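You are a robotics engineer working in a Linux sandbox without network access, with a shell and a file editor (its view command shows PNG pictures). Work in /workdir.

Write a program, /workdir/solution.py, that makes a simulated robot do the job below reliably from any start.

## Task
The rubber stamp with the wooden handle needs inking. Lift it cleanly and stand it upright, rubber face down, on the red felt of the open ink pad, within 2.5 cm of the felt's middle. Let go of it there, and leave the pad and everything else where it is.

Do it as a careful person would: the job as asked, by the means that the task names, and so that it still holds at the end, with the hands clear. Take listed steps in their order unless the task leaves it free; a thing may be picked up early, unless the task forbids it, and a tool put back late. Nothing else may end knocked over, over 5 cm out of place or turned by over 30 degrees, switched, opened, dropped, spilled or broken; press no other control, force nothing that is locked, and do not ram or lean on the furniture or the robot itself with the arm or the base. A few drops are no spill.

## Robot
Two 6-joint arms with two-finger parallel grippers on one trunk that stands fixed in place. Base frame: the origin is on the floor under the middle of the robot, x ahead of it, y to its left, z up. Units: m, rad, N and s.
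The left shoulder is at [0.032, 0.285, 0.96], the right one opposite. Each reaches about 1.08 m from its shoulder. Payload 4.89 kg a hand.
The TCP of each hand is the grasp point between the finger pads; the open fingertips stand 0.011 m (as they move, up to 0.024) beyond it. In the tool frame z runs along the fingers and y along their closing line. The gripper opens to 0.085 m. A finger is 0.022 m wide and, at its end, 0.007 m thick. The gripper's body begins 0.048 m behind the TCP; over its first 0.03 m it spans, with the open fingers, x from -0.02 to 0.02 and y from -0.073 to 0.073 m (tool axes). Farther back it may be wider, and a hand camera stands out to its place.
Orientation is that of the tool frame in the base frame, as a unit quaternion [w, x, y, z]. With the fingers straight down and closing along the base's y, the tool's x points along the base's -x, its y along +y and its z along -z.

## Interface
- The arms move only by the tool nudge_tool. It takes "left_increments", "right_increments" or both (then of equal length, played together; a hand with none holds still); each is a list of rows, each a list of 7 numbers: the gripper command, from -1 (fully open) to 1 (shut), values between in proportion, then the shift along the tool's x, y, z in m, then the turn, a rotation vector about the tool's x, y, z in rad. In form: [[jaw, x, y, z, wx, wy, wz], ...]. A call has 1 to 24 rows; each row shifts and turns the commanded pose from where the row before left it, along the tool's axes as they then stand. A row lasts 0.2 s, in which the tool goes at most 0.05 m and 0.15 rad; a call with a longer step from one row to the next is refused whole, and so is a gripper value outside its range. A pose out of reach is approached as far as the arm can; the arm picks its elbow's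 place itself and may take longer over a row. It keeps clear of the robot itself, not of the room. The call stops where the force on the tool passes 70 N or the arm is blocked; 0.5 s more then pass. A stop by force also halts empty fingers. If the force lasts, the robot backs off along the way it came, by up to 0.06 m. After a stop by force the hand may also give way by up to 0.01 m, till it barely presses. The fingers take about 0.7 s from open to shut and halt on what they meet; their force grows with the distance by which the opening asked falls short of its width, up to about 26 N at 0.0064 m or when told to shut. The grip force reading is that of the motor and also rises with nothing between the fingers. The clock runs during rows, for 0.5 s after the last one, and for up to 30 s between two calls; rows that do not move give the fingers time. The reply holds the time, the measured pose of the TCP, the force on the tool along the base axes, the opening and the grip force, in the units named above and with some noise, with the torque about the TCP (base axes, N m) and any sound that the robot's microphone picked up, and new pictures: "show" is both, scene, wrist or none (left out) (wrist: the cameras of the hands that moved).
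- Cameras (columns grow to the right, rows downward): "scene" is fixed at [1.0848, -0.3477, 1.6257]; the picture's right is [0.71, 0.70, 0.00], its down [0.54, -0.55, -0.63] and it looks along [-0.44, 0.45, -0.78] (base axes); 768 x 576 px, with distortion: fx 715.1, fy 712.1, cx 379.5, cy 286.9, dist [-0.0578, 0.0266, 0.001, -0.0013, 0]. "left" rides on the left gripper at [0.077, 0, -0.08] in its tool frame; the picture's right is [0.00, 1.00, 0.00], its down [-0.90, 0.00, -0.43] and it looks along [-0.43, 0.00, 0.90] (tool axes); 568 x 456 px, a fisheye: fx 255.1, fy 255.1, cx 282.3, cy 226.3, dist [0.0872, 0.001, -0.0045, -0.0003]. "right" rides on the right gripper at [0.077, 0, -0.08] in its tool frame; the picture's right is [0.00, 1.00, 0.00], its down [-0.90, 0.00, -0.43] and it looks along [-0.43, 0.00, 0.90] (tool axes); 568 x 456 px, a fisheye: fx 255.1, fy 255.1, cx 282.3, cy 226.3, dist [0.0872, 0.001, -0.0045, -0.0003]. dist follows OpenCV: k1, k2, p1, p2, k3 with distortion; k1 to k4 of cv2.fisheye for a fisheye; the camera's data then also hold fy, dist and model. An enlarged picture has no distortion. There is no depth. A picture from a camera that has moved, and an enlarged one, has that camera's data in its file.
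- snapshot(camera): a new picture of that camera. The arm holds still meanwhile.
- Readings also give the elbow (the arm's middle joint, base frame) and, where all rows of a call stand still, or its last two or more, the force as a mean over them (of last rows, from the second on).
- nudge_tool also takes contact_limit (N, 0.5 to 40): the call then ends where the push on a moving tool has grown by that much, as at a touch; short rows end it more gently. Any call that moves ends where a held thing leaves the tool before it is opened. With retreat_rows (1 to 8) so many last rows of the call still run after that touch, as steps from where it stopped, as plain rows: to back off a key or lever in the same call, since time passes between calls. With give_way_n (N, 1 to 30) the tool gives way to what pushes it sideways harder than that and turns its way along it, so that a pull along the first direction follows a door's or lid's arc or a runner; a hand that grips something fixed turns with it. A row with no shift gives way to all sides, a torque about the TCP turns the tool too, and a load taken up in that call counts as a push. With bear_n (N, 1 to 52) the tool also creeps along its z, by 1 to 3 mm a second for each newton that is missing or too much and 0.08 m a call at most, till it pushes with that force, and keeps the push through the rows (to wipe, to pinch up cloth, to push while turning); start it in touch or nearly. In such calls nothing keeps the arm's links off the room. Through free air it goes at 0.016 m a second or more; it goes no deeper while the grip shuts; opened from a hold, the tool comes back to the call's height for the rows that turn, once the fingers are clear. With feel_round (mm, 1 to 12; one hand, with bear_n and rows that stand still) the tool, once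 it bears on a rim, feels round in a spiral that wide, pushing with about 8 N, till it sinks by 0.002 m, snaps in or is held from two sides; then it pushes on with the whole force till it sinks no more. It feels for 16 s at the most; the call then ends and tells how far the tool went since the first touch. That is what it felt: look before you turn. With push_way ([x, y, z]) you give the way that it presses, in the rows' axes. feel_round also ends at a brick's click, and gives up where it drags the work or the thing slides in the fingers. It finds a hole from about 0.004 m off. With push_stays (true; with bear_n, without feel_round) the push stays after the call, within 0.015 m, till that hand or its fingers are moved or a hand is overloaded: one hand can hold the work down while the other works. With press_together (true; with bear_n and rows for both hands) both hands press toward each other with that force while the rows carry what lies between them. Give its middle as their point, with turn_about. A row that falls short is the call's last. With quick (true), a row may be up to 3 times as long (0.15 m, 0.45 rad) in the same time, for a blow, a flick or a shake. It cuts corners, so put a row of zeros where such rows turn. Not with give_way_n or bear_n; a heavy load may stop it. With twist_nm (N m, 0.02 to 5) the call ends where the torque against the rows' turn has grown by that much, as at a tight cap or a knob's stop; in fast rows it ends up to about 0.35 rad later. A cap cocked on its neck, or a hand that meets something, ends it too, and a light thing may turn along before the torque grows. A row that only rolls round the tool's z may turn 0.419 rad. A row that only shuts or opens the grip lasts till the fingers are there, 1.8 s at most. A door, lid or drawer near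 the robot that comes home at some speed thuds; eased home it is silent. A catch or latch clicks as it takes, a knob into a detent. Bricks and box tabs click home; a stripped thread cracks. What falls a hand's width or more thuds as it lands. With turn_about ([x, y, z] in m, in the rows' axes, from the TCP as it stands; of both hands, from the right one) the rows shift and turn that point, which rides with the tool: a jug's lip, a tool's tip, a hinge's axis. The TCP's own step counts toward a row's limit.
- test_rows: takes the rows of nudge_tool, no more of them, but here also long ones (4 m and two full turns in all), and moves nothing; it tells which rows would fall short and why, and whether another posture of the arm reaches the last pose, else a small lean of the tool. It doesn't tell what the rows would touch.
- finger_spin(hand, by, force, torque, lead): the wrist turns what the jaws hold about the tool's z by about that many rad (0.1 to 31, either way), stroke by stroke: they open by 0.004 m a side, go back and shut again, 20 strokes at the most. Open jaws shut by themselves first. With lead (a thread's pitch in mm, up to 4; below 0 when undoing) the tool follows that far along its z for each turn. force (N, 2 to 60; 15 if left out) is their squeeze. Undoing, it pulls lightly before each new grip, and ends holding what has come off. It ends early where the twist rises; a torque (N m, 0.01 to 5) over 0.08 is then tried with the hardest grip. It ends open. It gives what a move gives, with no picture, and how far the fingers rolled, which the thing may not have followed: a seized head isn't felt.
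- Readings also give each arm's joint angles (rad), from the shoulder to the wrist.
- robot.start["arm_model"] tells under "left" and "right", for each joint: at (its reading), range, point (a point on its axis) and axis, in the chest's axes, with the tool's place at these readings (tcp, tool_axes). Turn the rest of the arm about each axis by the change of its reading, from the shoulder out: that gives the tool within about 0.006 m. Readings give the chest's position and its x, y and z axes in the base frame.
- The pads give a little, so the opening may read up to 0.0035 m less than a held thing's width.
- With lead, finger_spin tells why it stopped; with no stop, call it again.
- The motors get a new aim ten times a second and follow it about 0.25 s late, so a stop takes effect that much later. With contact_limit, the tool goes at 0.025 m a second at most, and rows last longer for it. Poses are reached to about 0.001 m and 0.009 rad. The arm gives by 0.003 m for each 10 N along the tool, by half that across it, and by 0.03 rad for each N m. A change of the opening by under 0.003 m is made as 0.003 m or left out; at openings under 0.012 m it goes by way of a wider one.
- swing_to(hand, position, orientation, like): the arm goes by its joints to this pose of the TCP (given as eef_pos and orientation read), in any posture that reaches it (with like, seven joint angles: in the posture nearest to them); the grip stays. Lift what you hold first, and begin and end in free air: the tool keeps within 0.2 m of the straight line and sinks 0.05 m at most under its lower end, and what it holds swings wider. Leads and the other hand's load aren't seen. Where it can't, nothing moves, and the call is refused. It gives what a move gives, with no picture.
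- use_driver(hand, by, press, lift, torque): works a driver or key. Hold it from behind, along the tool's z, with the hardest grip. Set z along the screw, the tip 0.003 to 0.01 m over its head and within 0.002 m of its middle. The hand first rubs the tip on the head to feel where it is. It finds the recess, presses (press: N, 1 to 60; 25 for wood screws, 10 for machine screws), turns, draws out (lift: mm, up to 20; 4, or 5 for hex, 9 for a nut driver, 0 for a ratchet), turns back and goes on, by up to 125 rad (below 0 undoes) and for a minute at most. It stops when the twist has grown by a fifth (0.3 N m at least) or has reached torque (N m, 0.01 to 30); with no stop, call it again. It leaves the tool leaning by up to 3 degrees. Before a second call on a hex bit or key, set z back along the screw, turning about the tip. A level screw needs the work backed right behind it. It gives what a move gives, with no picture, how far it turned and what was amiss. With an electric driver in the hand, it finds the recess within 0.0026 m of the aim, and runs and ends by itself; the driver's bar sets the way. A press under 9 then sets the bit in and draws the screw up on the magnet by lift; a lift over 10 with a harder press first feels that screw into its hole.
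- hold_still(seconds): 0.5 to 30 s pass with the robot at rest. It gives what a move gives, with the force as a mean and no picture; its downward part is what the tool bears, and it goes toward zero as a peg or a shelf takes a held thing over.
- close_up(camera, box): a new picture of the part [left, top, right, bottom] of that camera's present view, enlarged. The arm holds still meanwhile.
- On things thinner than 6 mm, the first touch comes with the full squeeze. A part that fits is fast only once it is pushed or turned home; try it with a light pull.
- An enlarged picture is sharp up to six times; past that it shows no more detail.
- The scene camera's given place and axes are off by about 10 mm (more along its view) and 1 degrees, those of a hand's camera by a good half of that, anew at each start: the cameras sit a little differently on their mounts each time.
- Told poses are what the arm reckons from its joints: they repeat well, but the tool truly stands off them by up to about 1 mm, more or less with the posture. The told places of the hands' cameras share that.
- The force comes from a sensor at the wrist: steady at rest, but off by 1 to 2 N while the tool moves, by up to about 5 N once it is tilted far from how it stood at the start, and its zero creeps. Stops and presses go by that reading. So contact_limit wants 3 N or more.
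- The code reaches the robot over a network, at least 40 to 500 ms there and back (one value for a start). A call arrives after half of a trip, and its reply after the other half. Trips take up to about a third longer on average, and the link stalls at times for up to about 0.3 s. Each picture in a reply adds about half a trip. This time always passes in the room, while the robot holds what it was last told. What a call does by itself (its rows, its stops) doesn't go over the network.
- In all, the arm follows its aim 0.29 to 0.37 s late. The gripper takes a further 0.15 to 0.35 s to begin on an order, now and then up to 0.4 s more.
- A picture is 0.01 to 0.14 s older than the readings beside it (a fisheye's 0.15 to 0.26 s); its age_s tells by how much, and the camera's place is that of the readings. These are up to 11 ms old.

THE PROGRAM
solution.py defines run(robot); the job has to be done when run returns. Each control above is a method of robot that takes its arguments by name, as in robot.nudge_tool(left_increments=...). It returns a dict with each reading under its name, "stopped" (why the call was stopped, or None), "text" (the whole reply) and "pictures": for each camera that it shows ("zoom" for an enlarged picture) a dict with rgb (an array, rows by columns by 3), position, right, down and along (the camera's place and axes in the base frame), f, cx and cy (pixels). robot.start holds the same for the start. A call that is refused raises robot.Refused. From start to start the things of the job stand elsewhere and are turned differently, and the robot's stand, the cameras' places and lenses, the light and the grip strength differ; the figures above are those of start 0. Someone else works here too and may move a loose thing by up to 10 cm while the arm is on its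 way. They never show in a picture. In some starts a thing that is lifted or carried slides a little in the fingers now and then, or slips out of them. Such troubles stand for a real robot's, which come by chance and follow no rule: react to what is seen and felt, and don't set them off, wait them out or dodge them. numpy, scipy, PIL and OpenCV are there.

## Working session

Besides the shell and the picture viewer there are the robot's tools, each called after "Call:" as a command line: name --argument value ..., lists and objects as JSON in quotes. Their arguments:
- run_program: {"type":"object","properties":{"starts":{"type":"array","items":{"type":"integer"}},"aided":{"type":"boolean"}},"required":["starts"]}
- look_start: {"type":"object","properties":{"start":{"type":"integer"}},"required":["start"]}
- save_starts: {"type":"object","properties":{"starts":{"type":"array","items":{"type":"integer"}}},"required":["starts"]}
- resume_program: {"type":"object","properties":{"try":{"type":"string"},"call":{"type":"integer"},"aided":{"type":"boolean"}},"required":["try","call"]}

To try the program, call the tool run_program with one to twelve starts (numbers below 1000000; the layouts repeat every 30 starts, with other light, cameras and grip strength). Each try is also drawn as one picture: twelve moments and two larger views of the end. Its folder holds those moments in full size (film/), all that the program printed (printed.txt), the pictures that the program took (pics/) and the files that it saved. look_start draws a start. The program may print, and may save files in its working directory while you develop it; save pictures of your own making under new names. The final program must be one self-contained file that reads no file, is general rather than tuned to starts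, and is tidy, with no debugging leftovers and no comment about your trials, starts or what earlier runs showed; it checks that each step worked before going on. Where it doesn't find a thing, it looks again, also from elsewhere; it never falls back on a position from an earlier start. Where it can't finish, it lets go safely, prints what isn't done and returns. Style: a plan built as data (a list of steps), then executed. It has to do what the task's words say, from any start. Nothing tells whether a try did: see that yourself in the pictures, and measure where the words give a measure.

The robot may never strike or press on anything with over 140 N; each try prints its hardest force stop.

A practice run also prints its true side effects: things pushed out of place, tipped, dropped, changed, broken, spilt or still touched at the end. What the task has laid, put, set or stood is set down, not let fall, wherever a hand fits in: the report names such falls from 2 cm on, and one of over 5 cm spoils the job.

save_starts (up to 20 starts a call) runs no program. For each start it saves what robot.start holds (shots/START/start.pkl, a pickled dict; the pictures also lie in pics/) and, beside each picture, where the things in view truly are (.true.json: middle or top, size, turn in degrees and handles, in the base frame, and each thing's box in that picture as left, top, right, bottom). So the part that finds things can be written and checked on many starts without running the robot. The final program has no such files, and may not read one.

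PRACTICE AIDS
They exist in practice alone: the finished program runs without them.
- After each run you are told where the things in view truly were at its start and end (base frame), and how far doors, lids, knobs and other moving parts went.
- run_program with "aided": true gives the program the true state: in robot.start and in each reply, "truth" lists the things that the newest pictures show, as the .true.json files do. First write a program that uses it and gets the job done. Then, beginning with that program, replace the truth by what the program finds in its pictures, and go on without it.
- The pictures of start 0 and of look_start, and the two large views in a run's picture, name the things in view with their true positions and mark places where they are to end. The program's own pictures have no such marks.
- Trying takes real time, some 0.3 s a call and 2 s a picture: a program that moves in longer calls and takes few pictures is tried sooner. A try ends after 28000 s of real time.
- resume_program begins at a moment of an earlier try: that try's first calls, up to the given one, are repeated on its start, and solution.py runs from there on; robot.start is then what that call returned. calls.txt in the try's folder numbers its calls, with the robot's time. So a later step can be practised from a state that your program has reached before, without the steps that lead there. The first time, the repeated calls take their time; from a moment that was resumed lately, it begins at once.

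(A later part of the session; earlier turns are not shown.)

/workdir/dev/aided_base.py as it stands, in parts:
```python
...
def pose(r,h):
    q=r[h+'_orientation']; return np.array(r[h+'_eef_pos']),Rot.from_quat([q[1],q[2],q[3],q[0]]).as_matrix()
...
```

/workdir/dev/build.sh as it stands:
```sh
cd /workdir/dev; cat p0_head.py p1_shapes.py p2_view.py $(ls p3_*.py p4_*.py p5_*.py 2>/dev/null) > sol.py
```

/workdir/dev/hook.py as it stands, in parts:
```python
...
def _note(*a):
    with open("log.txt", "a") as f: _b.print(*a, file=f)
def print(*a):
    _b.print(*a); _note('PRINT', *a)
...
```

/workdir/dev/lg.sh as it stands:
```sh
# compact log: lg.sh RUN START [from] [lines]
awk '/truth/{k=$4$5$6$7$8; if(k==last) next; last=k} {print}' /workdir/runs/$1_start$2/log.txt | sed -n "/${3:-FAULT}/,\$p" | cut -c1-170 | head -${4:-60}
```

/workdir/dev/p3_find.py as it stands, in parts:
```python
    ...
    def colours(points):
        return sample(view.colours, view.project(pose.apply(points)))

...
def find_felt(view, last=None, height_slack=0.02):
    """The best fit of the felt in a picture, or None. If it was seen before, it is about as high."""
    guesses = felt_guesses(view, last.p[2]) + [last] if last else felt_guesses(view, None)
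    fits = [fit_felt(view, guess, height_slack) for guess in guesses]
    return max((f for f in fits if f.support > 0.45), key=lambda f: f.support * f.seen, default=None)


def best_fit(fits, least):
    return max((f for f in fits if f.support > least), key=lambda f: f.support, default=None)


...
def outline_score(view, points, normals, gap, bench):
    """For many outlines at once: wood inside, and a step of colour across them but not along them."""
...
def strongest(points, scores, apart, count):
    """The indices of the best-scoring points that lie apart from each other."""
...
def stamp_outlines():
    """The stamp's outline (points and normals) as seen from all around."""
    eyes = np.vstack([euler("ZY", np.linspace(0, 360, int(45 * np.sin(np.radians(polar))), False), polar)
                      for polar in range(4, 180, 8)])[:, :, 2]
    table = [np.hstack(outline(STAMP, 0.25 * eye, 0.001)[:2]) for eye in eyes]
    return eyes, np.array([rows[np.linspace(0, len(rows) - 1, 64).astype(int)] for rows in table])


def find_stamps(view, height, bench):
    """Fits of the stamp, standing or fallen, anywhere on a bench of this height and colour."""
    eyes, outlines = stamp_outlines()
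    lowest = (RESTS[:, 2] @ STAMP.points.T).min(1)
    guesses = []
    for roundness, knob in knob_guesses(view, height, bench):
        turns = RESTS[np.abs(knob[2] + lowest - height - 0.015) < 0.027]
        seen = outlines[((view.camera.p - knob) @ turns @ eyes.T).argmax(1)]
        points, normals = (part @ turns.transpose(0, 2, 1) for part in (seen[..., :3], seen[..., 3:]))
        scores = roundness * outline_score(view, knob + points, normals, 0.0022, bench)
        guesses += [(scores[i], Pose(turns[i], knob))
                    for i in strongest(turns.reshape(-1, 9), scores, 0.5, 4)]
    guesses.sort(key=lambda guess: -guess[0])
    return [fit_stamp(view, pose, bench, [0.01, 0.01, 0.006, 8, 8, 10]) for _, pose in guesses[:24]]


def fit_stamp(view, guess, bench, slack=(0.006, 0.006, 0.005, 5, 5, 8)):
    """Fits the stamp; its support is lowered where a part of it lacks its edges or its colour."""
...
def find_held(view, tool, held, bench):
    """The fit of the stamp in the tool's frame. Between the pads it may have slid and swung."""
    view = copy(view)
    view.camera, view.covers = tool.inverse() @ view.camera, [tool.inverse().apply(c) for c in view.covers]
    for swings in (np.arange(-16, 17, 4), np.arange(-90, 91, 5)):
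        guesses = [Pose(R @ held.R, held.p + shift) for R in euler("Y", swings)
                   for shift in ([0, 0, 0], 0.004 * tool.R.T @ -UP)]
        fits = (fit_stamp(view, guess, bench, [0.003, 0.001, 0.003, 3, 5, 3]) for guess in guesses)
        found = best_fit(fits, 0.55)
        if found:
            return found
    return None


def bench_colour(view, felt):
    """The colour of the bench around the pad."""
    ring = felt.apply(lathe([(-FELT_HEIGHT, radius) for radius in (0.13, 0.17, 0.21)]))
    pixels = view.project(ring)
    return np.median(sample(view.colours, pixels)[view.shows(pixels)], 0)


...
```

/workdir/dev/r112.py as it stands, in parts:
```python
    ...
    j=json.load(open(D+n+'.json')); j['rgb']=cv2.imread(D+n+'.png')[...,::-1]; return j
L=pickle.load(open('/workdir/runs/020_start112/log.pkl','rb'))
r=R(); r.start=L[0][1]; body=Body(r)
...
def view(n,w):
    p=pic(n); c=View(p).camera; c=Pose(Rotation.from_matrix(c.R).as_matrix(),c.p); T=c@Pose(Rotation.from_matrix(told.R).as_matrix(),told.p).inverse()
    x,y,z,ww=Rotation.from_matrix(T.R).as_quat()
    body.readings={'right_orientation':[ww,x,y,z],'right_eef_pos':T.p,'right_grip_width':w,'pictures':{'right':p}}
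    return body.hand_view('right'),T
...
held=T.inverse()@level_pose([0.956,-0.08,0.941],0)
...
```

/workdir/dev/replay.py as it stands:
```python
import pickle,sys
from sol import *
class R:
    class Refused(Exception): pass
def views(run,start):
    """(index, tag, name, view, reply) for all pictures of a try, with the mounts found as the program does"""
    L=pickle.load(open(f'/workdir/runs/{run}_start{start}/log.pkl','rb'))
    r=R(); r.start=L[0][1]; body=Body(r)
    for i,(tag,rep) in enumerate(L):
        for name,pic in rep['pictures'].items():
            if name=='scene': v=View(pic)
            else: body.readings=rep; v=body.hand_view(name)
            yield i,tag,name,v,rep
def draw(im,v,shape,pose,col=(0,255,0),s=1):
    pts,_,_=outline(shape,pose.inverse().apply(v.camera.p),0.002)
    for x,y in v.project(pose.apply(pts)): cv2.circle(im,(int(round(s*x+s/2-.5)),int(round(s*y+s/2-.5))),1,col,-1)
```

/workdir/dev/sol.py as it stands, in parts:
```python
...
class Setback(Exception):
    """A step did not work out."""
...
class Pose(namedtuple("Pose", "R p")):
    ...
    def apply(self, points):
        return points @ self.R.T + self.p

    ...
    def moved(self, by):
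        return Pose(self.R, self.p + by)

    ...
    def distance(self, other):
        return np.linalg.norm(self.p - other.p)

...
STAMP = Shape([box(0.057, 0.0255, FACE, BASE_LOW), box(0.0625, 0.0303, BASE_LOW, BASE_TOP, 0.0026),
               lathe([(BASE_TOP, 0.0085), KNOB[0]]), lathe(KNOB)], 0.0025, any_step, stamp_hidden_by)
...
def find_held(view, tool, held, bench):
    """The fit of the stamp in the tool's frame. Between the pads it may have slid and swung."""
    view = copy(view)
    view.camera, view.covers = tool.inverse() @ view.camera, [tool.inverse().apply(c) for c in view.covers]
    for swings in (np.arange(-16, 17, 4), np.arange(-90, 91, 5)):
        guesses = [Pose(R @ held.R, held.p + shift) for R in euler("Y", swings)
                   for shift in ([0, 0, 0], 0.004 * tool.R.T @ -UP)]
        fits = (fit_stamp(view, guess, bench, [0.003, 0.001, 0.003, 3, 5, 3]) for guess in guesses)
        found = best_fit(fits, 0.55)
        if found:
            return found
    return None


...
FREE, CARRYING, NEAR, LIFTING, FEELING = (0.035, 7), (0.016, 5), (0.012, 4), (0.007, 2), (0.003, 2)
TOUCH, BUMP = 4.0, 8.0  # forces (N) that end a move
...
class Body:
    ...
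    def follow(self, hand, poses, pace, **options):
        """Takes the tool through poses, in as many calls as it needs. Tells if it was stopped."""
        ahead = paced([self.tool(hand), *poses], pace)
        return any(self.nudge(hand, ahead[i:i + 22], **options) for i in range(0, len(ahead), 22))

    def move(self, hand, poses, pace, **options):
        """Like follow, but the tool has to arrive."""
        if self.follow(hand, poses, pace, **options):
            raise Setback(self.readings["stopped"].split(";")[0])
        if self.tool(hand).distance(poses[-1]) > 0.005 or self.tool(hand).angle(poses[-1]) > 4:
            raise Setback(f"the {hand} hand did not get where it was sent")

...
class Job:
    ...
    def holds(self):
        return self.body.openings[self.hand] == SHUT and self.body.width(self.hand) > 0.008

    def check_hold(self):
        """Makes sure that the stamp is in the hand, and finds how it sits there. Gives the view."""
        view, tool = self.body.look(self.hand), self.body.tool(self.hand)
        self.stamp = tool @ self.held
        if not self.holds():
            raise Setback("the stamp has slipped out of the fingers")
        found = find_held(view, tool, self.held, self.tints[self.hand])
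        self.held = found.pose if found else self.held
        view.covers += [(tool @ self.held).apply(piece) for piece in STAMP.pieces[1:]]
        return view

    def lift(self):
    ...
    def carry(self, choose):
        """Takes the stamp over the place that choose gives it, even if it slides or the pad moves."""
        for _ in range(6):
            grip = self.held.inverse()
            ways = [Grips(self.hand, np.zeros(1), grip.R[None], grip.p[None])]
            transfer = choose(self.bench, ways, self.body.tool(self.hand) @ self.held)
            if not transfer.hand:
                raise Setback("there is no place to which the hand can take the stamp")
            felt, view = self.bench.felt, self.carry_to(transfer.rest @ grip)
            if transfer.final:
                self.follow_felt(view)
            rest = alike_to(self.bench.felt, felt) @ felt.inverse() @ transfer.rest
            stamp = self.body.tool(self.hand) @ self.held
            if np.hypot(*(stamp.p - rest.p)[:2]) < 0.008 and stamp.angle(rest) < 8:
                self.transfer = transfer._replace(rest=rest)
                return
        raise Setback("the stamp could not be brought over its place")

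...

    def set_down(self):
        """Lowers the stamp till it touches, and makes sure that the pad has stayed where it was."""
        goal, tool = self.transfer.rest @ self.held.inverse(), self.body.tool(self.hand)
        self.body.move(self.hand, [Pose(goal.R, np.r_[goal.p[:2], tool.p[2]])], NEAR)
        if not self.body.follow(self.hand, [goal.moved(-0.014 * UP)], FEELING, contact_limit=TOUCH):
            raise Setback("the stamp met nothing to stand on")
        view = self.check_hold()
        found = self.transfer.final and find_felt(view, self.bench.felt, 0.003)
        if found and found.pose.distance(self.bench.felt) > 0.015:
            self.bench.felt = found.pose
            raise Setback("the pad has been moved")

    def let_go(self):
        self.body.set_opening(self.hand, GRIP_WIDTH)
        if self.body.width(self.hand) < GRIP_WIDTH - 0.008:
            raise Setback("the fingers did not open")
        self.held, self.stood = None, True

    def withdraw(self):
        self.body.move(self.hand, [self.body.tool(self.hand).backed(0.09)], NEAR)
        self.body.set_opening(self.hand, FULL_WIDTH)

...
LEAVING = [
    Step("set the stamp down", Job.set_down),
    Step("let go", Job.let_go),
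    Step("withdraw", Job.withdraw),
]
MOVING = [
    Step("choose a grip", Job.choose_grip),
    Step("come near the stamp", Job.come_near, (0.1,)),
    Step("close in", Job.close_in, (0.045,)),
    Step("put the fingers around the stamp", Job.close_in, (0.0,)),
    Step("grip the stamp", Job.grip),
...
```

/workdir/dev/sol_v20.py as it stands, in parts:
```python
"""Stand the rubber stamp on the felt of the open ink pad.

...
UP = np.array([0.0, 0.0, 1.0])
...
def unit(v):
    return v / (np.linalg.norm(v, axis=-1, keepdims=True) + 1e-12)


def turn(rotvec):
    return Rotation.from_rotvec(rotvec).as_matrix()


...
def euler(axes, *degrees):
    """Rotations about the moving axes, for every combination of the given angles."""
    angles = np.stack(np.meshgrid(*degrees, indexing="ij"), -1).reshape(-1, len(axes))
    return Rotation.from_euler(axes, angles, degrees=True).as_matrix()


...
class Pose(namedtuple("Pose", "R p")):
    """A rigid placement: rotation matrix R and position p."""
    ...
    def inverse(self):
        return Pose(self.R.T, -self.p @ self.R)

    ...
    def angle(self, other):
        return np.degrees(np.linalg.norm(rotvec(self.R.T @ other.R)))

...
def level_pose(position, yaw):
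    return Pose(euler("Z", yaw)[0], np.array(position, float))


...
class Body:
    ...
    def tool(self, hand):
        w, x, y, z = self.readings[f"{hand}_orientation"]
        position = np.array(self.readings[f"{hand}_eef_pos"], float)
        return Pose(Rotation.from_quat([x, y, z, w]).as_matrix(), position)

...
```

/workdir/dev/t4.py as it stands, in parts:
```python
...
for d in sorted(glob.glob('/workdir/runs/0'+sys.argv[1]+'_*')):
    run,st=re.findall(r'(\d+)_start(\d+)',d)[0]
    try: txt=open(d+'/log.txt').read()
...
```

View /workdir/dev/m112.png

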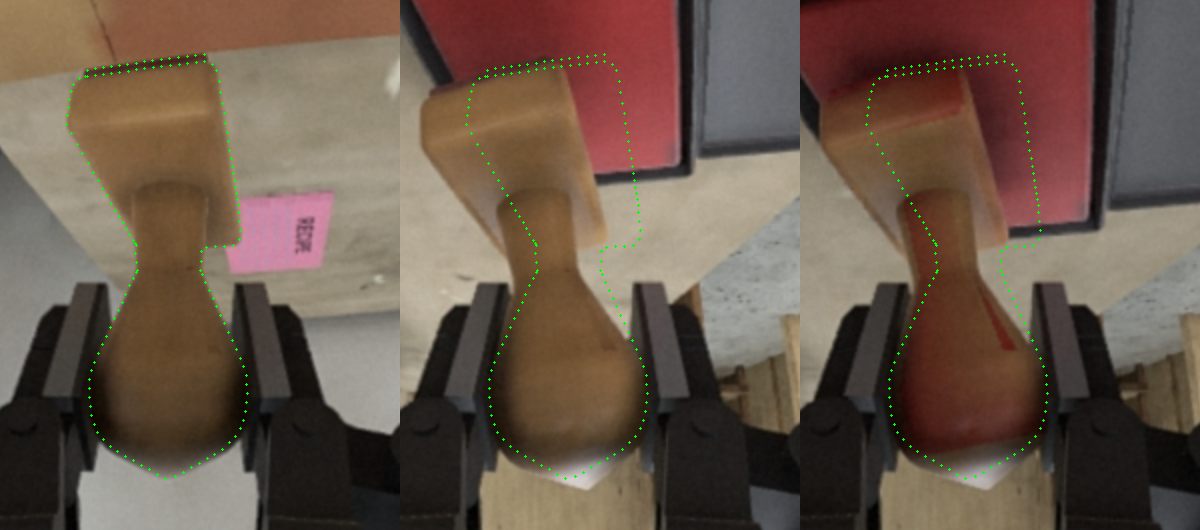

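```bash
cd /workdir/dev; export OMP_NUM_THREADS=1 OPENBLAS_NUM_THREADS=1; python3 - <<'E'
def sub(f,a,b):
    s=open(f).read(); assert s.count(a)==1,(f,a,s.count(a)); open(f,'w').write(s.replace(a,b))
sub('p3_find.py','''def find_stamps(view, height, bench):
    """Fits of the stamp, standing or fallen, anywhere on a bench of this height and colour."""
    eyes, outlines = stamp_outlines()
    lowest''','''def likely_turns(view, knob, turns, bench, apart, count):
    """The rotations about this place of the knob that suit the picture best, as scores and poses."""
    eyes, outlines = stamp_outlines()
    seen = outlines[((view.camera.p - knob) @ turns @ eyes.T).argmax(1)]
    points, normals = (part @ turns.transpose(0, 2, 1) for part in (seen[..., :3], seen[..., 3:]))
    scores = outline_score(view, knob + points, normals, 0.0022, bench)
    return [(scores[i], Pose(turns[i], knob)) for i in strongest(turns.reshape(-1, 9), scores, apart, count)]


def find_stamps(view, height, bench):
    """Fits of the stamp, standing or fallen, anywhere on a bench of this height and colour."""
    lowest''')
sub('p3_find.py','''        seen = outlines[((view.camera.p - knob) @ turns @ eyes.T).argmax(1)]
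        points, normals = (part @ turns.transpose(0, 2, 1) for part in (seen[..., :3], seen[..., 3:]))
        scores = roundness * outline_score(view, knob + points, normals, 0.0022, bench)
        guesses += [(scores[i], Pose(turns[i], knob))
                    for i in strongest(turns.reshape(-1, 9), scores, 0.5, 4)]
''','''        guesses += [(roundness * score, pose) for score, pose in likely_turns(view, knob, turns, bench, 0.5, 4)]
''')
sub('p3_find.py','''    for swings in (np.arange(-16, 17, 4), np.arange(-90, 91, 5)):
        guesses = [Pose(R @ held.R, held.p + shift) for R in euler("Y", swings)
                   for shift in ([0, 0, 0], 0.004 * tool.R.T @ -UP)]
        fits = (fit_stamp(view, guess, bench, [0.003, 0.001, 0.003, 3, 5, 3]) for guess in guesses)
        found = best_fit(fits, 0.55)
        if found:
            return found
    return None
''','''    small = np.arange(-24, 25, 4)
    turns = euler("YXZ", np.arange(-88, 89, 4), small, small) @ held.R
    guesses = [Pose(R @ held.R, held.p) for R in euler("Y", [-8, -4, 0, 4, 8])]
    for sag in (0, 0.004, 0.008):
        guesses += [pose for _, pose in likely_turns(view, held.p - sag * tool.R[2], turns, bench, 0.15, 10)]
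    fits = (fit_stamp(view, guess, bench, [0.003, 0.001, 0.003, 4, 5, 4]) for guess in guesses)
    return best_fit((f._replace(support=f.support - 0.003 * f.pose.angle(held)) for f in fits), 0.5)
''')
E
sh build.sh; python3 r112.py
cat > th.py <<'E'
import sys,glob,re,time,pickle,importlib
from replay import *
import sol_v20 as old, sol
np.set_printoptions(precision=3,suppress=True,linewidth=200)
part=int(sys.argv[1]); out=[]
ds=[d for d in sorted(glob.glob('/workdir/runs/0*')) if glob.glob(d+'/log.pkl')]
for d in ds[part::2]:
    run,start=re.findall(r'(\d+)_start(\d+)',d)[0]
    tints={}; held=None
    try:
        for i,tag,name,v,rep in views(run,start):
            if name=='scene': continue
            if name not in tints and i>0:
                f=find_felt(v)
                if f: tints[name]=bench_colour(v,f.pose)
            tr=[t for t in rep.get('truth',[]) if t['name']=='rubber stamp']
            w=rep[name+'_grip_width']
            if 0.028<w<0.033 and name in tints:
                qw,x,y,z=rep[name+'_orientation']; T=Pose(Rotation.from_quat([x,y,z,qw]).as_matrix(),np.array(rep[name+'_eef_pos']))
                out.append((run,start,i,tag,name,T,v,tints[name],tr[0] if tr else None))
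    except Exception as e: print(d,repr(e))
for o in out: o[6].colours=o[6].colours.astype(np.float16)
pickle.dump(out,open(f'held{part}.pkl','wb')); print(len(out))
E
(python3 th.py 0 & python3 th.py 1; wait) 2>&1 | tail
```

```text
027_right (np.float64(0.8063839283716441), array([ 0.0001,  0.0001, -0.0016]), np.float64(0.5272920273469728), array([ 0.6316, -0.0792, -0.0267])) 2.2365353107452393
031_right (np.float64(0.7912411639955366), array([ 0.0003,  0.    , -0.0048]), np.float64(10.23282312198767), array([ 9.1396, -0.4689, -5.1942])) 1.3848929405212402
035_right (np.float64(0.8054864075392897), array([ 0.0001,  0.0001, -0.0048]), np.float64(10.290982452061476), array([-0.1191,  0.2434, -0.2948])) 1.4023008346557617
311
/workdir/runs/003_start25 KeyError('zoom_orientation')
183
```

View /workdir/dev/m112.png

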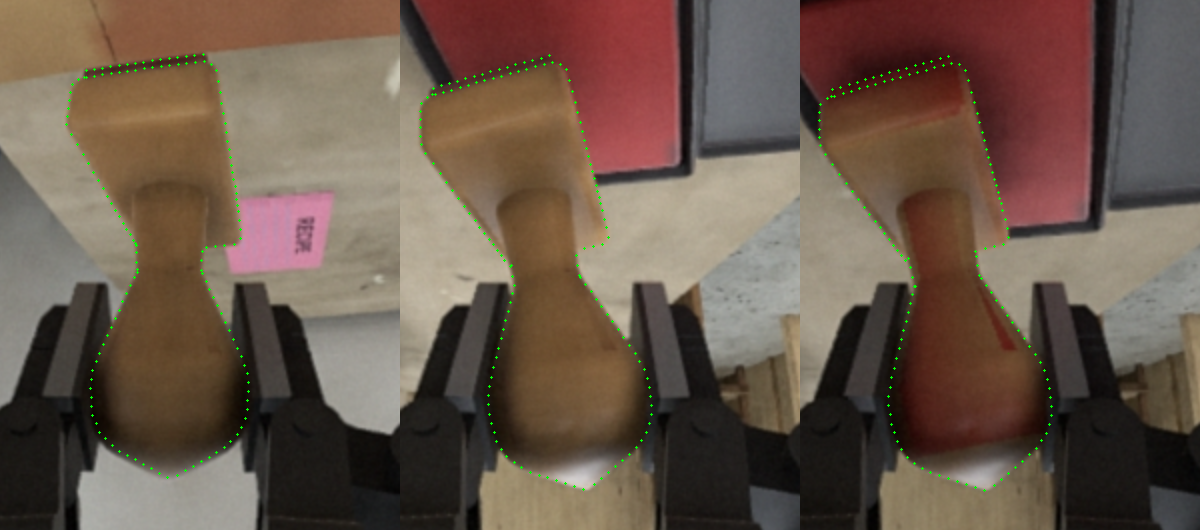

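```bash
cd /workdir/dev; export OMP_NUM_THREADS=1 OPENBLAS_NUM_THREADS=1; python3 - <<'E'
def sub(f,a,b):
    s=open(f).read(); assert s.count(a)==1,(f,a,s.count(a)); open(f,'w').write(s.replace(a,b))
sub('p3_find.py','''    small = np.arange(-24, 25, 4)
    turns = euler("YXZ", np.arange(-88, 89, 4), small, small) @ held.R
    guesses = [Pose(R @ held.R, held.p) for R in euler("Y", [-8, -4, 0, 4, 8])]
    for sag in (0, 0.004, 0.008):
        guesses += [pose for _, pose in likely_turns(view, held.p - sag * tool.R[2], turns, bench, 0.15, 10)]
''','''    turns = euler("YXZ", np.arange(-90, 91, 6), *[np.arange(-20, 21, 5)] * 2) @ held.R
    guesses = [Pose(R @ held.R, held.p) for R in euler("Y", [-8, -4, 0, 4, 8])]
    for slide in 0.005 * np.array([[0, 0, 0], [1, 0, 0], [-1, 0, 0], [0, 0, 1], [0, 0, -1]]):
        guesses += [pose for _, pose in likely_turns(view, held.p + slide, turns, bench, 0.2, 5)]
''')
E
sh build.sh; python3 r112.py
cat > th2.py <<'E'
import sys,pickle,time
from replay import *
import sol_v20 as old, sol
np.set_printoptions(precision=3,suppress=True,linewidth=200)
part=int(sys.argv[1]); rng=np.random.default_rng(part)
items=[o for k in (0,1) for o in pickle.load(open(f'held{k}.pkl','rb')) if o[8] and int(o[0])>=10][part::2]
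res=[]
for run,start,i,tag,name,T,v,tint,tr in items:
    v.colours=v.colours.astype(np.float32)
    knob=np.array(tr['handles'][0]); 
    if tr['tilt']>6 or np.linalg.norm(knob-T.p)>0.02: continue
    true=T.inverse()@level_pose(knob,tr['yaw'])
    row=[]
    pert=Pose(turn(unit(rng.normal(size=3))*np.radians(rng.uniform(5,20)))@true.R,true.p+rng.uniform(0,0.007)*unit(rng.normal(size=3)*[1,0,1]))
    for m in (old,sol):
        for prior in (true,pert):
            t=time.process_time(); f=m.find_held(v,T,prior,tint); t=time.process_time()-t
            row+=[f.pose.angle(true) if f else np.nan, f.support if f else np.nan,t]
    res.append(row)
    if not (row[6]<6 and row[9]<6): print(run,start,i,tag,'tilt',tr['tilt'],'up' if T.R[2,0]>0 else 'dn',np.round(row,2))
np.save(f'th{part}.npy',res)
E
(python3 th2.py 0 & python3 th2.py 1; wait) 2>&1 | tail -50; python3 -c "
import numpy as np
r=np.vstack([np.load('th%d.npy'%k) for k in (0,1)]); print(len(r))
for n,k in (('old',0),('old pert',3),('new',6),('new pert',9)): print(n,'none',np.isnan(r[:,k]).sum(),'>6',(r[:,k]>6).sum(),'median',np.nanmedian(r[:,k]).round(2),'t',r[:,k+2].mean().round(2))
"
```

```text
027_right (np.float64(0.8066592550094599), array([ 0.    , -0.0001, -0.0017]), np.float64(0.3217365873929148), array([0.3972, 0.1864, 0.1354])) 1.6220011711120605
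031_right (np.float64(0.7874644958312221), array([ 0.0004,  0.    , -0.0048]), np.float64(10.179625128946398), array([ 9.1962, -0.9131, -5.5118])) 0.8828787803649902
035_right (np.float64(0.8066946562633737), array([ 0.0001,  0.0001, -0.0048]), np.float64(10.274436953627388), array([ 0.0033,  0.4167, -0.1928])) 0.8993000984191895
013 16 14 lift the stamp tilt 0 dn [13.11  0.63  0.27   nan   nan  1.38  0.91  0.64  0.84 10.86  0.59  0.85]
013 20 14 carry the stamp tilt 1 dn [0.82 0.7  0.28  nan  nan 1.41 0.95 0.69 0.86 6.88 0.61 0.88]
015 12 12 set the stamp down tilt 1 dn [ nan  nan 1.4   nan  nan 1.42  nan  nan 0.85  nan  nan 0.84]
015 20 9 lift the stamp tilt 0 dn [ 1.68  0.7   0.27  1.67  0.7   0.27  1.78  0.69  0.83 15.61  0.64  0.86]
012 14 16 lift the stamp tilt 6 dn [5.52 0.66 0.28 5.42 0.65 0.28 5.85 0.74 0.85 7.08 0.74 0.85]
017 26 17 carry the stamp tilt 1 dn [10.25  0.7   0.28 10.02  0.7   0.3   0.16  0.69  0.95 10.    0.68  0.95]
259
old none 1 >6 3 median 0.82 t 0.28
old pert none 96 >6 24 median 1.48 t 0.71
new none 1 >6 0 median 0.79 t 0.87
new pert none 1 >6 5 median 0.86 t 0.87
```

```bash
cd /workdir/dev; export OMP_NUM_THREADS=1 OPENBLAS_NUM_THREADS=1; python3 - <<'E'
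def sub(f,a,b):
    s=open(f).read(); assert s.count(a)==1,(f,a,s.count(a)); open(f,'w').write(s.replace(a,b))
sub('p5_run.py','''        self.stamp = tool @ self.held
        if not self.holds():
            raise Setback("the stamp has slipped out of the fingers")
        found = find_held(view, tool, self.held, self.tints[self.hand])
        self.held = found.pose if found else self.held
        view.covers += [(tool @ self.held).apply(piece) for piece in STAMP.pieces[1:]]
''','''        if not self.holds():
            raise Setback("the stamp has slipped out of the fingers")
        found = find_held(view, tool, self.held, self.tints[self.hand])
        self.held = found.pose if found else self.held
        self.stamp = tool @ self.held
        view.covers += [self.stamp.apply(piece) for piece in STAMP.pieces[1:]]
''')
sub('p5_run.py','''            transfer = choose(self.bench, ways, self.body.tool(self.hand) @ self.held)
''','''            transfer = choose(self.bench, ways, self.body.tool(self.hand) @ self.held)
''')
sub('p5_run.py','''            stamp = self.body.tool(self.hand) @ self.held
            if np.hypot(*(stamp.p - rest.p)[:2]) < 0.008 and stamp.angle(rest) < 8:
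''','''            if np.hypot(*(self.stamp.p - rest.p)[:2]) < 0.008 and self.stamp.angle(rest) < 8:
''')
s=open('p5_run.py').read()
a=s.index('    def set_down(self):'); b=s.index('    def let_go(self):')
s=s[:a]+'''    def set_down(self):
        """Lowers the stamp till it touches. If it has swung in the fingers, raises it and tries again."""
        height = self.body.tool(self.hand).p[2]
        for _ in range(3):
            goal = self.transfer.rest @ self.held.inverse()
            self.body.move(self.hand, [Pose(goal.R, np.r_[goal.p[:2], height])], NEAR)
            if not self.body.follow(self.hand, [goal.moved(-0.014 * UP)], FEELING, contact_limit=TOUCH):
                raise Setback("the stamp met nothing to stand on")
            self.check_pad(self.check_hold())
            if self.stamp.angle(self.transfer.rest) < 9:
                return
        raise Setback("the stamp does not come down square")

    def check_pad(self, view):
        """Makes sure that the pad has stayed where it was."""
        found = self.transfer.final and find_felt(view, self.bench.felt, 0.003)
        if found and found.pose.distance(self.bench.felt) > 0.015:
            self.bench.felt = found.pose
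            raise Setback("the pad has been moved")

'''+s[b:]
open('p5_run.py','w').write(s)
E
sh build.sh; awk 'length>110{print FILENAME": "FNR": "length}' sol.py
cat > swing.py <<'E'

_sd = LEAVING[0].action
def _bad_set_down(job):
    rng = np.random.default_rng(int(1e4 * abs(job.stamp.p[1])))
    a = rng.uniform(0, 2 * np.pi); tool = job.body.tool(job.hand)
    job.held = Pose(turn(np.radians(15) * tool.R.T @ [np.cos(a), np.sin(a), 0]) @ job.held.R, job.held.p)
    _note('FAULT swing', np.degrees(a))
    _sd(job)
MOVING[7] = MOVING[7]._replace(action=_bad_set_down)
E
cat sol.py hook.py swing.py > ../solution.py; cd ..; python3 -c "import solution; print(solution.MOVING[7])"
```

```text
sol.py: 488: 112
Step(name='set the stamp down', action=<function _bad_set_down at 0x7f2e54c75800>, arguments=())
```

Call:
run_program --starts '[3,22,21,17,19,27]' --aided true

```text
start 3: the program ran to its end; ended at 108 s after 37 calls; force stops 0; side effects: none; picture: runs/021_start3/film.png
truly, at the start (base frame, m): rubber stamp middle [0.92, -0.043, 0.919], turned 0.0 degrees; ink pad top [1.08, 0.223, 0.864], turned 126.0 degrees
truly, at the end (base frame, m): rubber stamp middle [1.078, 0.225, 0.903], turned -48.0 degrees; ink pad top [1.08, 0.223, 0.864], turned 126.0 degrees; thickness gauge lever middle [1.029, 0.398, 1.226], turned to -0.0 degrees (shut 0.0, open 70.0); half-lap joint sample middle [0.92, -0.043, 0.865], turned 90.0 degrees; ink pad middle [1.051, 0.202, 0.858], turned 126.0 degrees; thickness gauge probe middle [1.06, 0.45, 1.123], slid to -0.0 (shut 0.0, open 0.07)
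truly, parts that move: thickness gauge probe slides from 0 (shut) to 70 (open) mm: -0 at the start, -0 to -0 on the way, -0 at the end; thickness gauge lever turns from 0 (shut) to 70 (open) degrees: -0 at the start, -0 to -0 on the way, -0 at the end; thickness gauge switch switch turns from 0 (shut) to 90 (open) degrees: -0 at the start, -0 to -0 on the way, -0 at the end
Done: the stamp stands on the middle of the felt.

start 22: the program ran to its end; ended at 87 s after 36 calls; force stops 0; side effects: none; picture: runs/021_start22/film.png
truly, at the start (base frame, m): rubber stamp middle [0.956, -0.08, 0.919], turned 0.0 degrees; ink pad top [0.805, 0.048, 0.864], turned 113.0 degrees; ink pad middle [0.772, 0.034, 0.858], turned 113.0 degrees
truly, at the end (base frame, m): rubber stamp middle [0.806, 0.049, 0.903], turned 114.0 degrees; ink pad top [0.805, 0.048, 0.864], turned 113.0 degrees; ink pad middle [0.772, 0.034, 0.858], turned 113.0 degrees; half-lap joint sample middle [0.956, -0.08, 0.865], turned 90.0 degrees; thickness gauge lever middle [0.979, 0.398, 1.226], turned to -0.0 degrees (shut 0.0, open 70.0)
truly, parts that move: thickness gauge lever turns from 0 (shut) to 70 (open) degrees: -0 at the start, -0 to -0 on the way, -0 at the end
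Done: the stamp stands on the middle of the felt.

start 21: the program ran to its end; ended at 97 s after 36 calls; force stops 0; side effects: none; picture: runs/021_start21/film.png
truly, at the start (base frame, m): rubber stamp middle [0.876, -0.03, 0.919], turned 0.0 degrees; ink pad top [0.976, 0.333, 0.864], turned 180.0 degrees; half-lap joint sample middle [0.876, -0.03, 0.865], turned 90.0 degrees
truly, at the end (base frame, m): rubber stamp middle [0.974, 0.334, 0.903], turned 0.0 degrees; ink pad top [0.976, 0.333, 0.864], turned 180.0 degrees; thickness gauge lever middle [1.029, 0.448, 1.226], turned to -0.0 degrees (shut 0.0, open 70.0); thickness gauge probe middle [1.06, 0.5, 1.123], slid to -0.0 (shut 0.0, open 0.07); ink pad middle [0.976, 0.297, 0.858], turned 180.0 degrees; half-lap joint sample middle [0.876, -0.03, 0.865], turned 90.0 degrees; thickness gauge switch switch middle [0.989, 0.735, 0.892], turned to -0.0 degrees (shut 0.0, open 90.0)
truly, parts that move: thickness gauge probe slides from 0 (shut) to 70 (open) mm: -0 at the start, -0 to -0 on the way, -0 at the end; thickness gauge lever turns from 0 (shut) to 70 (open) degrees: -0 at the start, -0 to -0 on the way, -0 at the end; thickness gauge switch switch turns from 0 (shut) to 90 (open) degrees: -0 at the start, -0 to -0 on the way, -0 at the end
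Done: the stamp stands on the middle of the felt.

start 17: the program ran to its end; ended at 99 s after 37 calls; force stops 0; side effects: none; picture: runs/021_start17/film.png
truly, at the start (base frame, m): rubber stamp middle [0.838, -0.08, 0.919], turned 0.0 degrees; ink pad top [1.05, -0.036, 0.864], turned 3.0 degrees; half-lap joint sample middle [0.838, -0.08, 0.865], turned 90.0 degrees; strapping machine switch switch middle [0.749, -0.47, 0.72], turned to -0.0 degrees (shut 0.0, open 90.0)
truly, at the end (base frame, m): rubber stamp middle [1.049, -0.036, 0.903], turned 2.0 degrees; ink pad top [1.05, -0.036, 0.864], turned 3.0 degrees; half-lap joint sample middle [0.838, -0.08, 0.865], turned 90.0 degrees; ink pad middle [1.048, 0.0, 0.858], turned 3.0 degrees; inspection card middle [1.25, -0.05, 0.851], turned 0.0 degrees
truly, parts that move: strapping machine switch switch turns from 0 (shut) to 90 (open) degrees: -0 at the start, -0 to -0 on the way, -0 at the end
Done: the stamp stands on the middle of the felt.

start 19: the program ran to its end; ended at 92 s after 35 calls; force stops 0; side effects: none; picture: runs/021_start19/film.png
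truly, at the start (base frame, m): rubber stamp middle [1.065, -0.08, 0.919], turned 0.0 degrees; ink pad top [0.941, 0.144, 0.864], turned -47.0 degrees
truly, at the end (base frame, m): rubber stamp middle [0.939, 0.144, 0.903], turned -33.0 degrees; ink pad top [0.941, 0.144, 0.864], turned -47.0 degrees; ink pad middle [0.968, 0.169, 0.858], turned -47.0 degrees; half-lap joint sample middle [1.065, -0.08, 0.865], turned 90.0 degrees; thickness gauge lever middle [1.029, 0.398, 1.226], turned to -0.0 degrees (shut 0.0, open 70.0); thickness gauge probe middle [1.06, 0.45, 1.123], slid to -0.0 (shut 0.0, open 0.07)
truly, parts that move: thickness gauge lever turns from 0 (shut) to 70 (open) degrees: -0 at the start, -0 to -0 on the way, -0 at the end; thickness gauge probe slides from 0 (shut) to 70 (open) mm: -0 at the start, -0 to -0 on the way, -0 at the end
Done: the stamp stands on the middle of the felt.

start 27: the program ran to its end; ended at 109 s after 39 calls; force stops 0; side effects: none; picture: runs/021_start27/film.png
truly, at the start (base frame, m): rubber stamp middle [0.73, -0.08, 0.919], turned 0.0 degrees; ink pad top [0.744, 0.336, 0.864], turned -113.0 degrees; ink pad middle [0.777, 0.322, 0.858], turned -113.0 degrees
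truly, at the end (base frame, m): rubber stamp middle [0.744, 0.336, 0.903], turned -113.0 degrees; ink pad top [0.744, 0.336, 0.864], turned -113.0 degrees; ink pad middle [0.777, 0.322, 0.858], turned -113.0 degrees; thickness gauge lever middle [0.979, 0.398, 1.226], turned to -0.0 degrees (shut 0.0, open 70.0); thickness gauge probe middle [1.01, 0.45, 1.123], slid to -0.0 (shut 0.0, open 0.07); thickness gauge switch switch middle [0.939, 0.685, 0.892], turned to -0.0 degrees (shut 0.0, open 90.0)
truly, parts that move: thickness gauge lever turns from 0 (shut) to 70 (open) degrees: -0 at the start, -0 to -0 on the way, -0 at the end; thickness gauge probe slides from 0 (shut) to 70 (open) mm: -0 at the start, -0 to -0 on the way, -0 at the end; thickness gauge switch switch turns from 0 (shut) to 90 (open) degrees: -0 at the start, -0 to -0 on the way, -0 at the end; strapping machine switch switch turns from 0 (shut) to 90 (open) degrees: -0 at the start, -0 to -0 on the way, -0 at the end
Done: the stamp stands on the middle of the felt.
```

```bash
cd /workdir; cp dev/sol_v20.py solution.py; for s in 3 22 21 17 19 27; do echo == $s; sh dev/lg.sh 021 $s FAULT 100 | sed '/^let go/q' | cut -c1-110; done
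```

```text
== 3
FAULT swing 87.45075753878767
      call 23 truth [1.079, 0.224, 0.948] -49.0 15
      call 24 STOP stopped in row 9 (left hand): the force on the tool changed by as much as was asked; the co
      call 24 truth [1.079, 0.224, 0.93] -49.0 14
      best_fit [-0.001  0.001 -0.   ] y35 t124 0.54
      find_held [-0.001  0.001 -0.   ] pitch 55.7 0.54
      find_felt [1.079 0.223 0.864] y126 t0 0.81/0.80
      call 26 truth [1.079, 0.225, 0.948] -48.0 1
      call 27 STOP stopped in row 11 (left hand): the force on the tool changed by as much as was asked; the c
      call 27 truth [1.079, 0.224, 0.925] -48.0 0
      call 28 truth [1.078, 0.225, 0.925] -48.0 0
      best_fit [-0.001  0.    -0.001] y35 t124 0.60
      find_held [-0.001  0.    -0.001] pitch 55.7 0.60
      find_felt [1.08  0.224 0.864] y126 t0 0.87/0.72
set the stamp down | call 28 t=84 cpu 2.4 | left [1.079 0.225 0.924] az-26 t56 _ w0.0308 | stamp [1.079 0.225 
let go | call 29 t=88 cpu 0.0 | left [1.079 0.225 0.923] az-26 t56 _ w0.0564 | stamp [1.079 0.225 0.925] y132 
== 22
FAULT swing 277.4869480349588
      call 24 truth [0.805, 0.048, 0.946] 113.0 15
      call 25 STOP stopped in row 9 (right hand): the force on the tool changed by as much as was asked; the c
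      call 25 truth [0.805, 0.049, 0.928] 113.0 15
      best_fit [-0.001  0.    -0.002] y168 t142 0.72
      find_held [-0.001  0.    -0.002] pitch 38.3 0.72
      find_felt [0.805 0.049 0.862] y113 t0 0.87/0.73
      call 27 truth [0.806, 0.048, 0.946] 114.0 3
      call 28 STOP stopped in row 9 (right hand): the force on the tool changed by as much as was asked; the c
      call 28 truth [0.806, 0.048, 0.926] 114.0 2
      best_fit [ 0.     0.    -0.003] y168 t143 0.78
      find_held [ 0.     0.    -0.003] pitch 36.7 0.78
      find_felt [0.805 0.048 0.863] y113 t0 0.85/0.88
set the stamp down | call 29 t=72 cpu 2.6 | right [0.806 0.049 0.924] az104 t38 _ w0.0310 | stamp [0.806 0.048
      call 30 truth [0.806, 0.049, 0.925] 114.0 0
let go | call 30 t=76 cpu 0.0 | right [0.806 0.05  0.924] az104 t38 _ w0.0565 | stamp [0.806 0.048 0.926] y114
== 21
FAULT swing 75.4086923338174
      call 24 truth [0.974, 0.333, 0.946] 1.0 16
      call 25 STOP stopped in row 8 (left hand): the force on the tool changed by as much as was asked; the co
      call 25 truth [0.974, 0.333, 0.931] 1.0 16
      best_fit [-0.001  0.    -0.001] y176 t146 0.71
      find_held [-0.001  0.    -0.001] pitch 34.0 0.71
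      find_felt [0.976 0.334 0.863] y180 t0 0.95/0.87
      call 27 truth [0.974, 0.334, 0.946] 1.0 4
      call 28 STOP stopped in row 9 (left hand): the force on the tool changed by as much as was asked; the co
      call 28 truth [0.973, 0.334, 0.926] 1.0 3
      call 29 truth [0.973, 0.334, 0.927] 1.0 3
      best_fit [-0.001  0.    -0.002] y175 t147 0.78
      find_held [-0.001  0.    -0.002] pitch 33.3 0.78
      find_felt [0.975 0.334 0.863] y180 t0 0.92/0.88
set the stamp down | call 29 t=82 cpu 2.4 | left [0.975 0.334 0.924] az-4 t34 _ w0.0304 | stamp [0.975 0.334 0
      call 30 truth [0.974, 0.334, 0.925] 0.0 0
let go | call 30 t=86 cpu 0.0 | left [0.975 0.334 0.924] az-4 t34 _ w0.0559 | stamp [0.975 0.334 0.926] y-0 t1
== 17
FAULT swing 13.993500530998913
      call 25 truth [1.048, -0.037, 0.947] 4.0 14
      call 26 STOP stopped in row 9 (right hand): the force on the tool changed by as much as was asked; the c
      call 26 truth [1.049, -0.037, 0.927] 4.0 14
      best_fit [-0.001  0.    -0.001] y25 t124 0.57
      find_held [-0.001  0.    -0.001] pitch 56.4 0.57
      find_felt [ 1.049 -0.037  0.863] y3 t0 0.92/0.86
      call 28 truth [1.048, -0.037, 0.947] 2.0 1
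      call 29 STOP stopped in row 11 (right hand): the force on the tool changed by as much as was asked; the 
      call 29 truth [1.048, -0.036, 0.926] 2.0 2
      best_fit [-0.001  0.    -0.001] y26 t123 0.60
      find_held [-0.001  0.    -0.001] pitch 56.6 0.60
      find_felt [ 1.049 -0.037  0.863] y2 t0 0.95/0.74
set the stamp down | call 30 t=84 cpu 2.4 | right [ 1.049 -0.036  0.924] az18 t57 _ w0.0304 | stamp [ 1.049 -0
      call 31 truth [1.049, -0.036, 0.925] 2.0 0
let go | call 31 t=88 cpu 0.0 | right [ 1.049 -0.036  0.924] az18 t57 _ w0.0564 | stamp [ 1.049 -0.036  0.925]
== 19
FAULT swing 336.41526254210754
      call 23 truth [0.94, 0.143, 0.947] -33.0 13
      call 24 STOP stopped in row 10 (right hand): the force on the tool changed by as much as was asked; the 
      call 24 truth [0.939, 0.143, 0.927] -33.0 15
      best_fit [-0.001 -0.001 -0.002] y-119 t122 0.53
      find_held [-0.001 -0.001 -0.002] pitch 58.2 0.53
      find_felt [0.941 0.144 0.864] y-47 t0 0.92/0.71
      call 26 truth [0.94, 0.144, 0.947] -32.0 2
      call 27 STOP stopped in row 10 (right hand): the force on the tool changed by as much as was asked; the 
      call 27 truth [0.94, 0.144, 0.926] -32.0 2
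      best_fit [-0.001 -0.    -0.002] y-120 t122 0.57
      find_held [-0.001 -0.    -0.002] pitch 58.2 0.57
      find_felt [0.941 0.144 0.864] y133 t0 0.89/0.71
set the stamp down | call 28 t=76 cpu 2.3 | right [0.941 0.144 0.923] az8 t59 _ w0.0304 | stamp [0.94  0.144 0
      call 29 truth [0.939, 0.144, 0.925] -33.0 0
let go | call 29 t=79 cpu 0.0 | right [0.941 0.144 0.923] az8 t59 _ w0.0563 | stamp [0.94  0.144 0.925] y-34 t
== 27
FAULT swing 314.48194016424617
      call 25 truth [0.744, 0.335, 0.946] -112.0 15
      call 26 STOP stopped in row 8 (left hand): the force on the tool changed by as much as was asked; the co
      call 26 truth [0.745, 0.335, 0.931] -112.0 15
      best_fit [ 0.     0.    -0.003] y81 t166 0.77
      find_held [ 0.     0.    -0.003] pitch 14.0 0.77
      find_felt [0.745 0.336 0.863] y-113 t0 0.89/0.72
      call 28 truth [0.743, 0.336, 0.946] -113.0 1
      call 29 STOP stopped in row 10 (left hand): the force on the tool changed by as much as was asked; the c
      call 29 truth [0.744, 0.336, 0.925] -113.0 0
      best_fit [ 0.     0.    -0.003] y82 t166 0.84
      find_held [ 0.     0.    -0.003] pitch 13.8 0.84
      find_felt [0.744 0.336 0.864] y-113 t0 0.83/0.79
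set the stamp down | call 30 t=85 cpu 2.6 | left [0.743 0.337 0.923] az137 t14 _ w0.0308 | stamp [0.744 0.336 
let go | call 31 t=88 cpu 0.0 | left [0.743 0.337 0.923] az137 t14 _ w0.0560 | stamp [0.744 0.336 0.925] y-113
```

```bash
cd /workdir/dev; python3 - <<'E'
def sub(f,a,b):
    s=open(f).read(); assert s.count(a)==1,(f,a,s.count(a)); open(f,'w').write(s.replace(a,b))
sub('p3_find.py','''        guesses += [(roundness * score, pose) for score, pose in likely_turns(view, knob, turns, bench, 0.5, 4)]
''','''        likely = likely_turns(view, knob, turns, bench, 0.5, 4)
        guesses += [(roundness * score, pose) for score, pose in likely]
''')
sub('p3_find.py','''    """The fit of the stamp in the tool's frame. Between the pads it may have slid and swung."""
''','''    """The fit of the stamp in the tool's frame, or None. Between the pads it may have slid and swung;
    the farther it seems to have swung, the clearer the picture has to show it."""
''')
E
sh build.sh; awk 'length>110{print FILENAME": "FNR": "length}' sol.py; diff sol_v20.py sol.py | grep -c '^[<>]'; cp sol.py ../solution.py; cd ..; grep -nE "open\(|pickle|truth|_note|FAULT" solution.py; python3 -c "import solution; print('imports fine')"; md5sum solution.py; sed -n '/^def likely_turns/,/^def fit_stamp/p;/^def find_held/,/^def bench_colour/p' solution.py
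```

```text
61
imports fine
d5ea623bed6179b98920accada4116ed  solution.py
def likely_turns(view, knob, turns, bench, apart, count):
    """The rotations about this place of the knob that suit the picture best, as scores and poses."""
    eyes, outlines = stamp_outlines()
    seen = outlines[((view.camera.p - knob) @ turns @ eyes.T).argmax(1)]
    points, normals = (part @ turns.transpose(0, 2, 1) for part in (seen[..., :3], seen[..., 3:]))
    scores = outline_score(view, knob + points, normals, 0.0022, bench)
    return [(scores[i], Pose(turns[i], knob)) for i in strongest(turns.reshape(-1, 9), scores, apart, count)]


def find_stamps(view, height, bench):
    """Fits of the stamp, standing or fallen, anywhere on a bench of this height and colour."""
    lowest = (RESTS[:, 2] @ STAMP.points.T).min(1)
    guesses = []
    for roundness, knob in knob_guesses(view, height, bench):
        turns = RESTS[np.abs(knob[2] + lowest - height - 0.015) < 0.027]
        likely = likely_turns(view, knob, turns, bench, 0.5, 4)
        guesses += [(roundness * score, pose) for score, pose in likely]
    guesses.sort(key=lambda guess: -guess[0])
    return [fit_stamp(view, pose, bench, [0.01, 0.01, 0.006, 8, 8, 10]) for _, pose in guesses[:24]]


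def fit_stamp(view, guess, bench, slack=(0.006, 0.006, 0.005, 5, 5, 8)):
def find_held(view, tool, held, bench):
    """The fit of the stamp in the tool's frame, or None. Between the pads it may have slid and swung;
    the farther it seems to have swung, the clearer the picture has to show it."""
    view = copy(view)
    view.camera, view.covers = tool.inverse() @ view.camera, [tool.inverse().apply(c) for c in view.covers]
    turns = euler("YXZ", np.arange(-90, 91, 6), *[np.arange(-20, 21, 5)] * 2) @ held.R
    guesses = [Pose(R @ held.R, held.p) for R in euler("Y", [-8, -4, 0, 4, 8])]
    for slide in 0.005 * np.array([[0, 0, 0], [1, 0, 0], [-1, 0, 0], [0, 0, 1], [0, 0, -1]]):
        guesses += [pose for _, pose in likely_turns(view, held.p + slide, turns, bench, 0.2, 5)]
    fits = (fit_stamp(view, guess, bench, [0.003, 0.001, 0.003, 4, 5, 4]) for guess in guesses)
    return best_fit((f._replace(support=f.support - 0.003 * f.pose.angle(held)) for f in fits), 0.5)


def bench_colour(view, felt):
```

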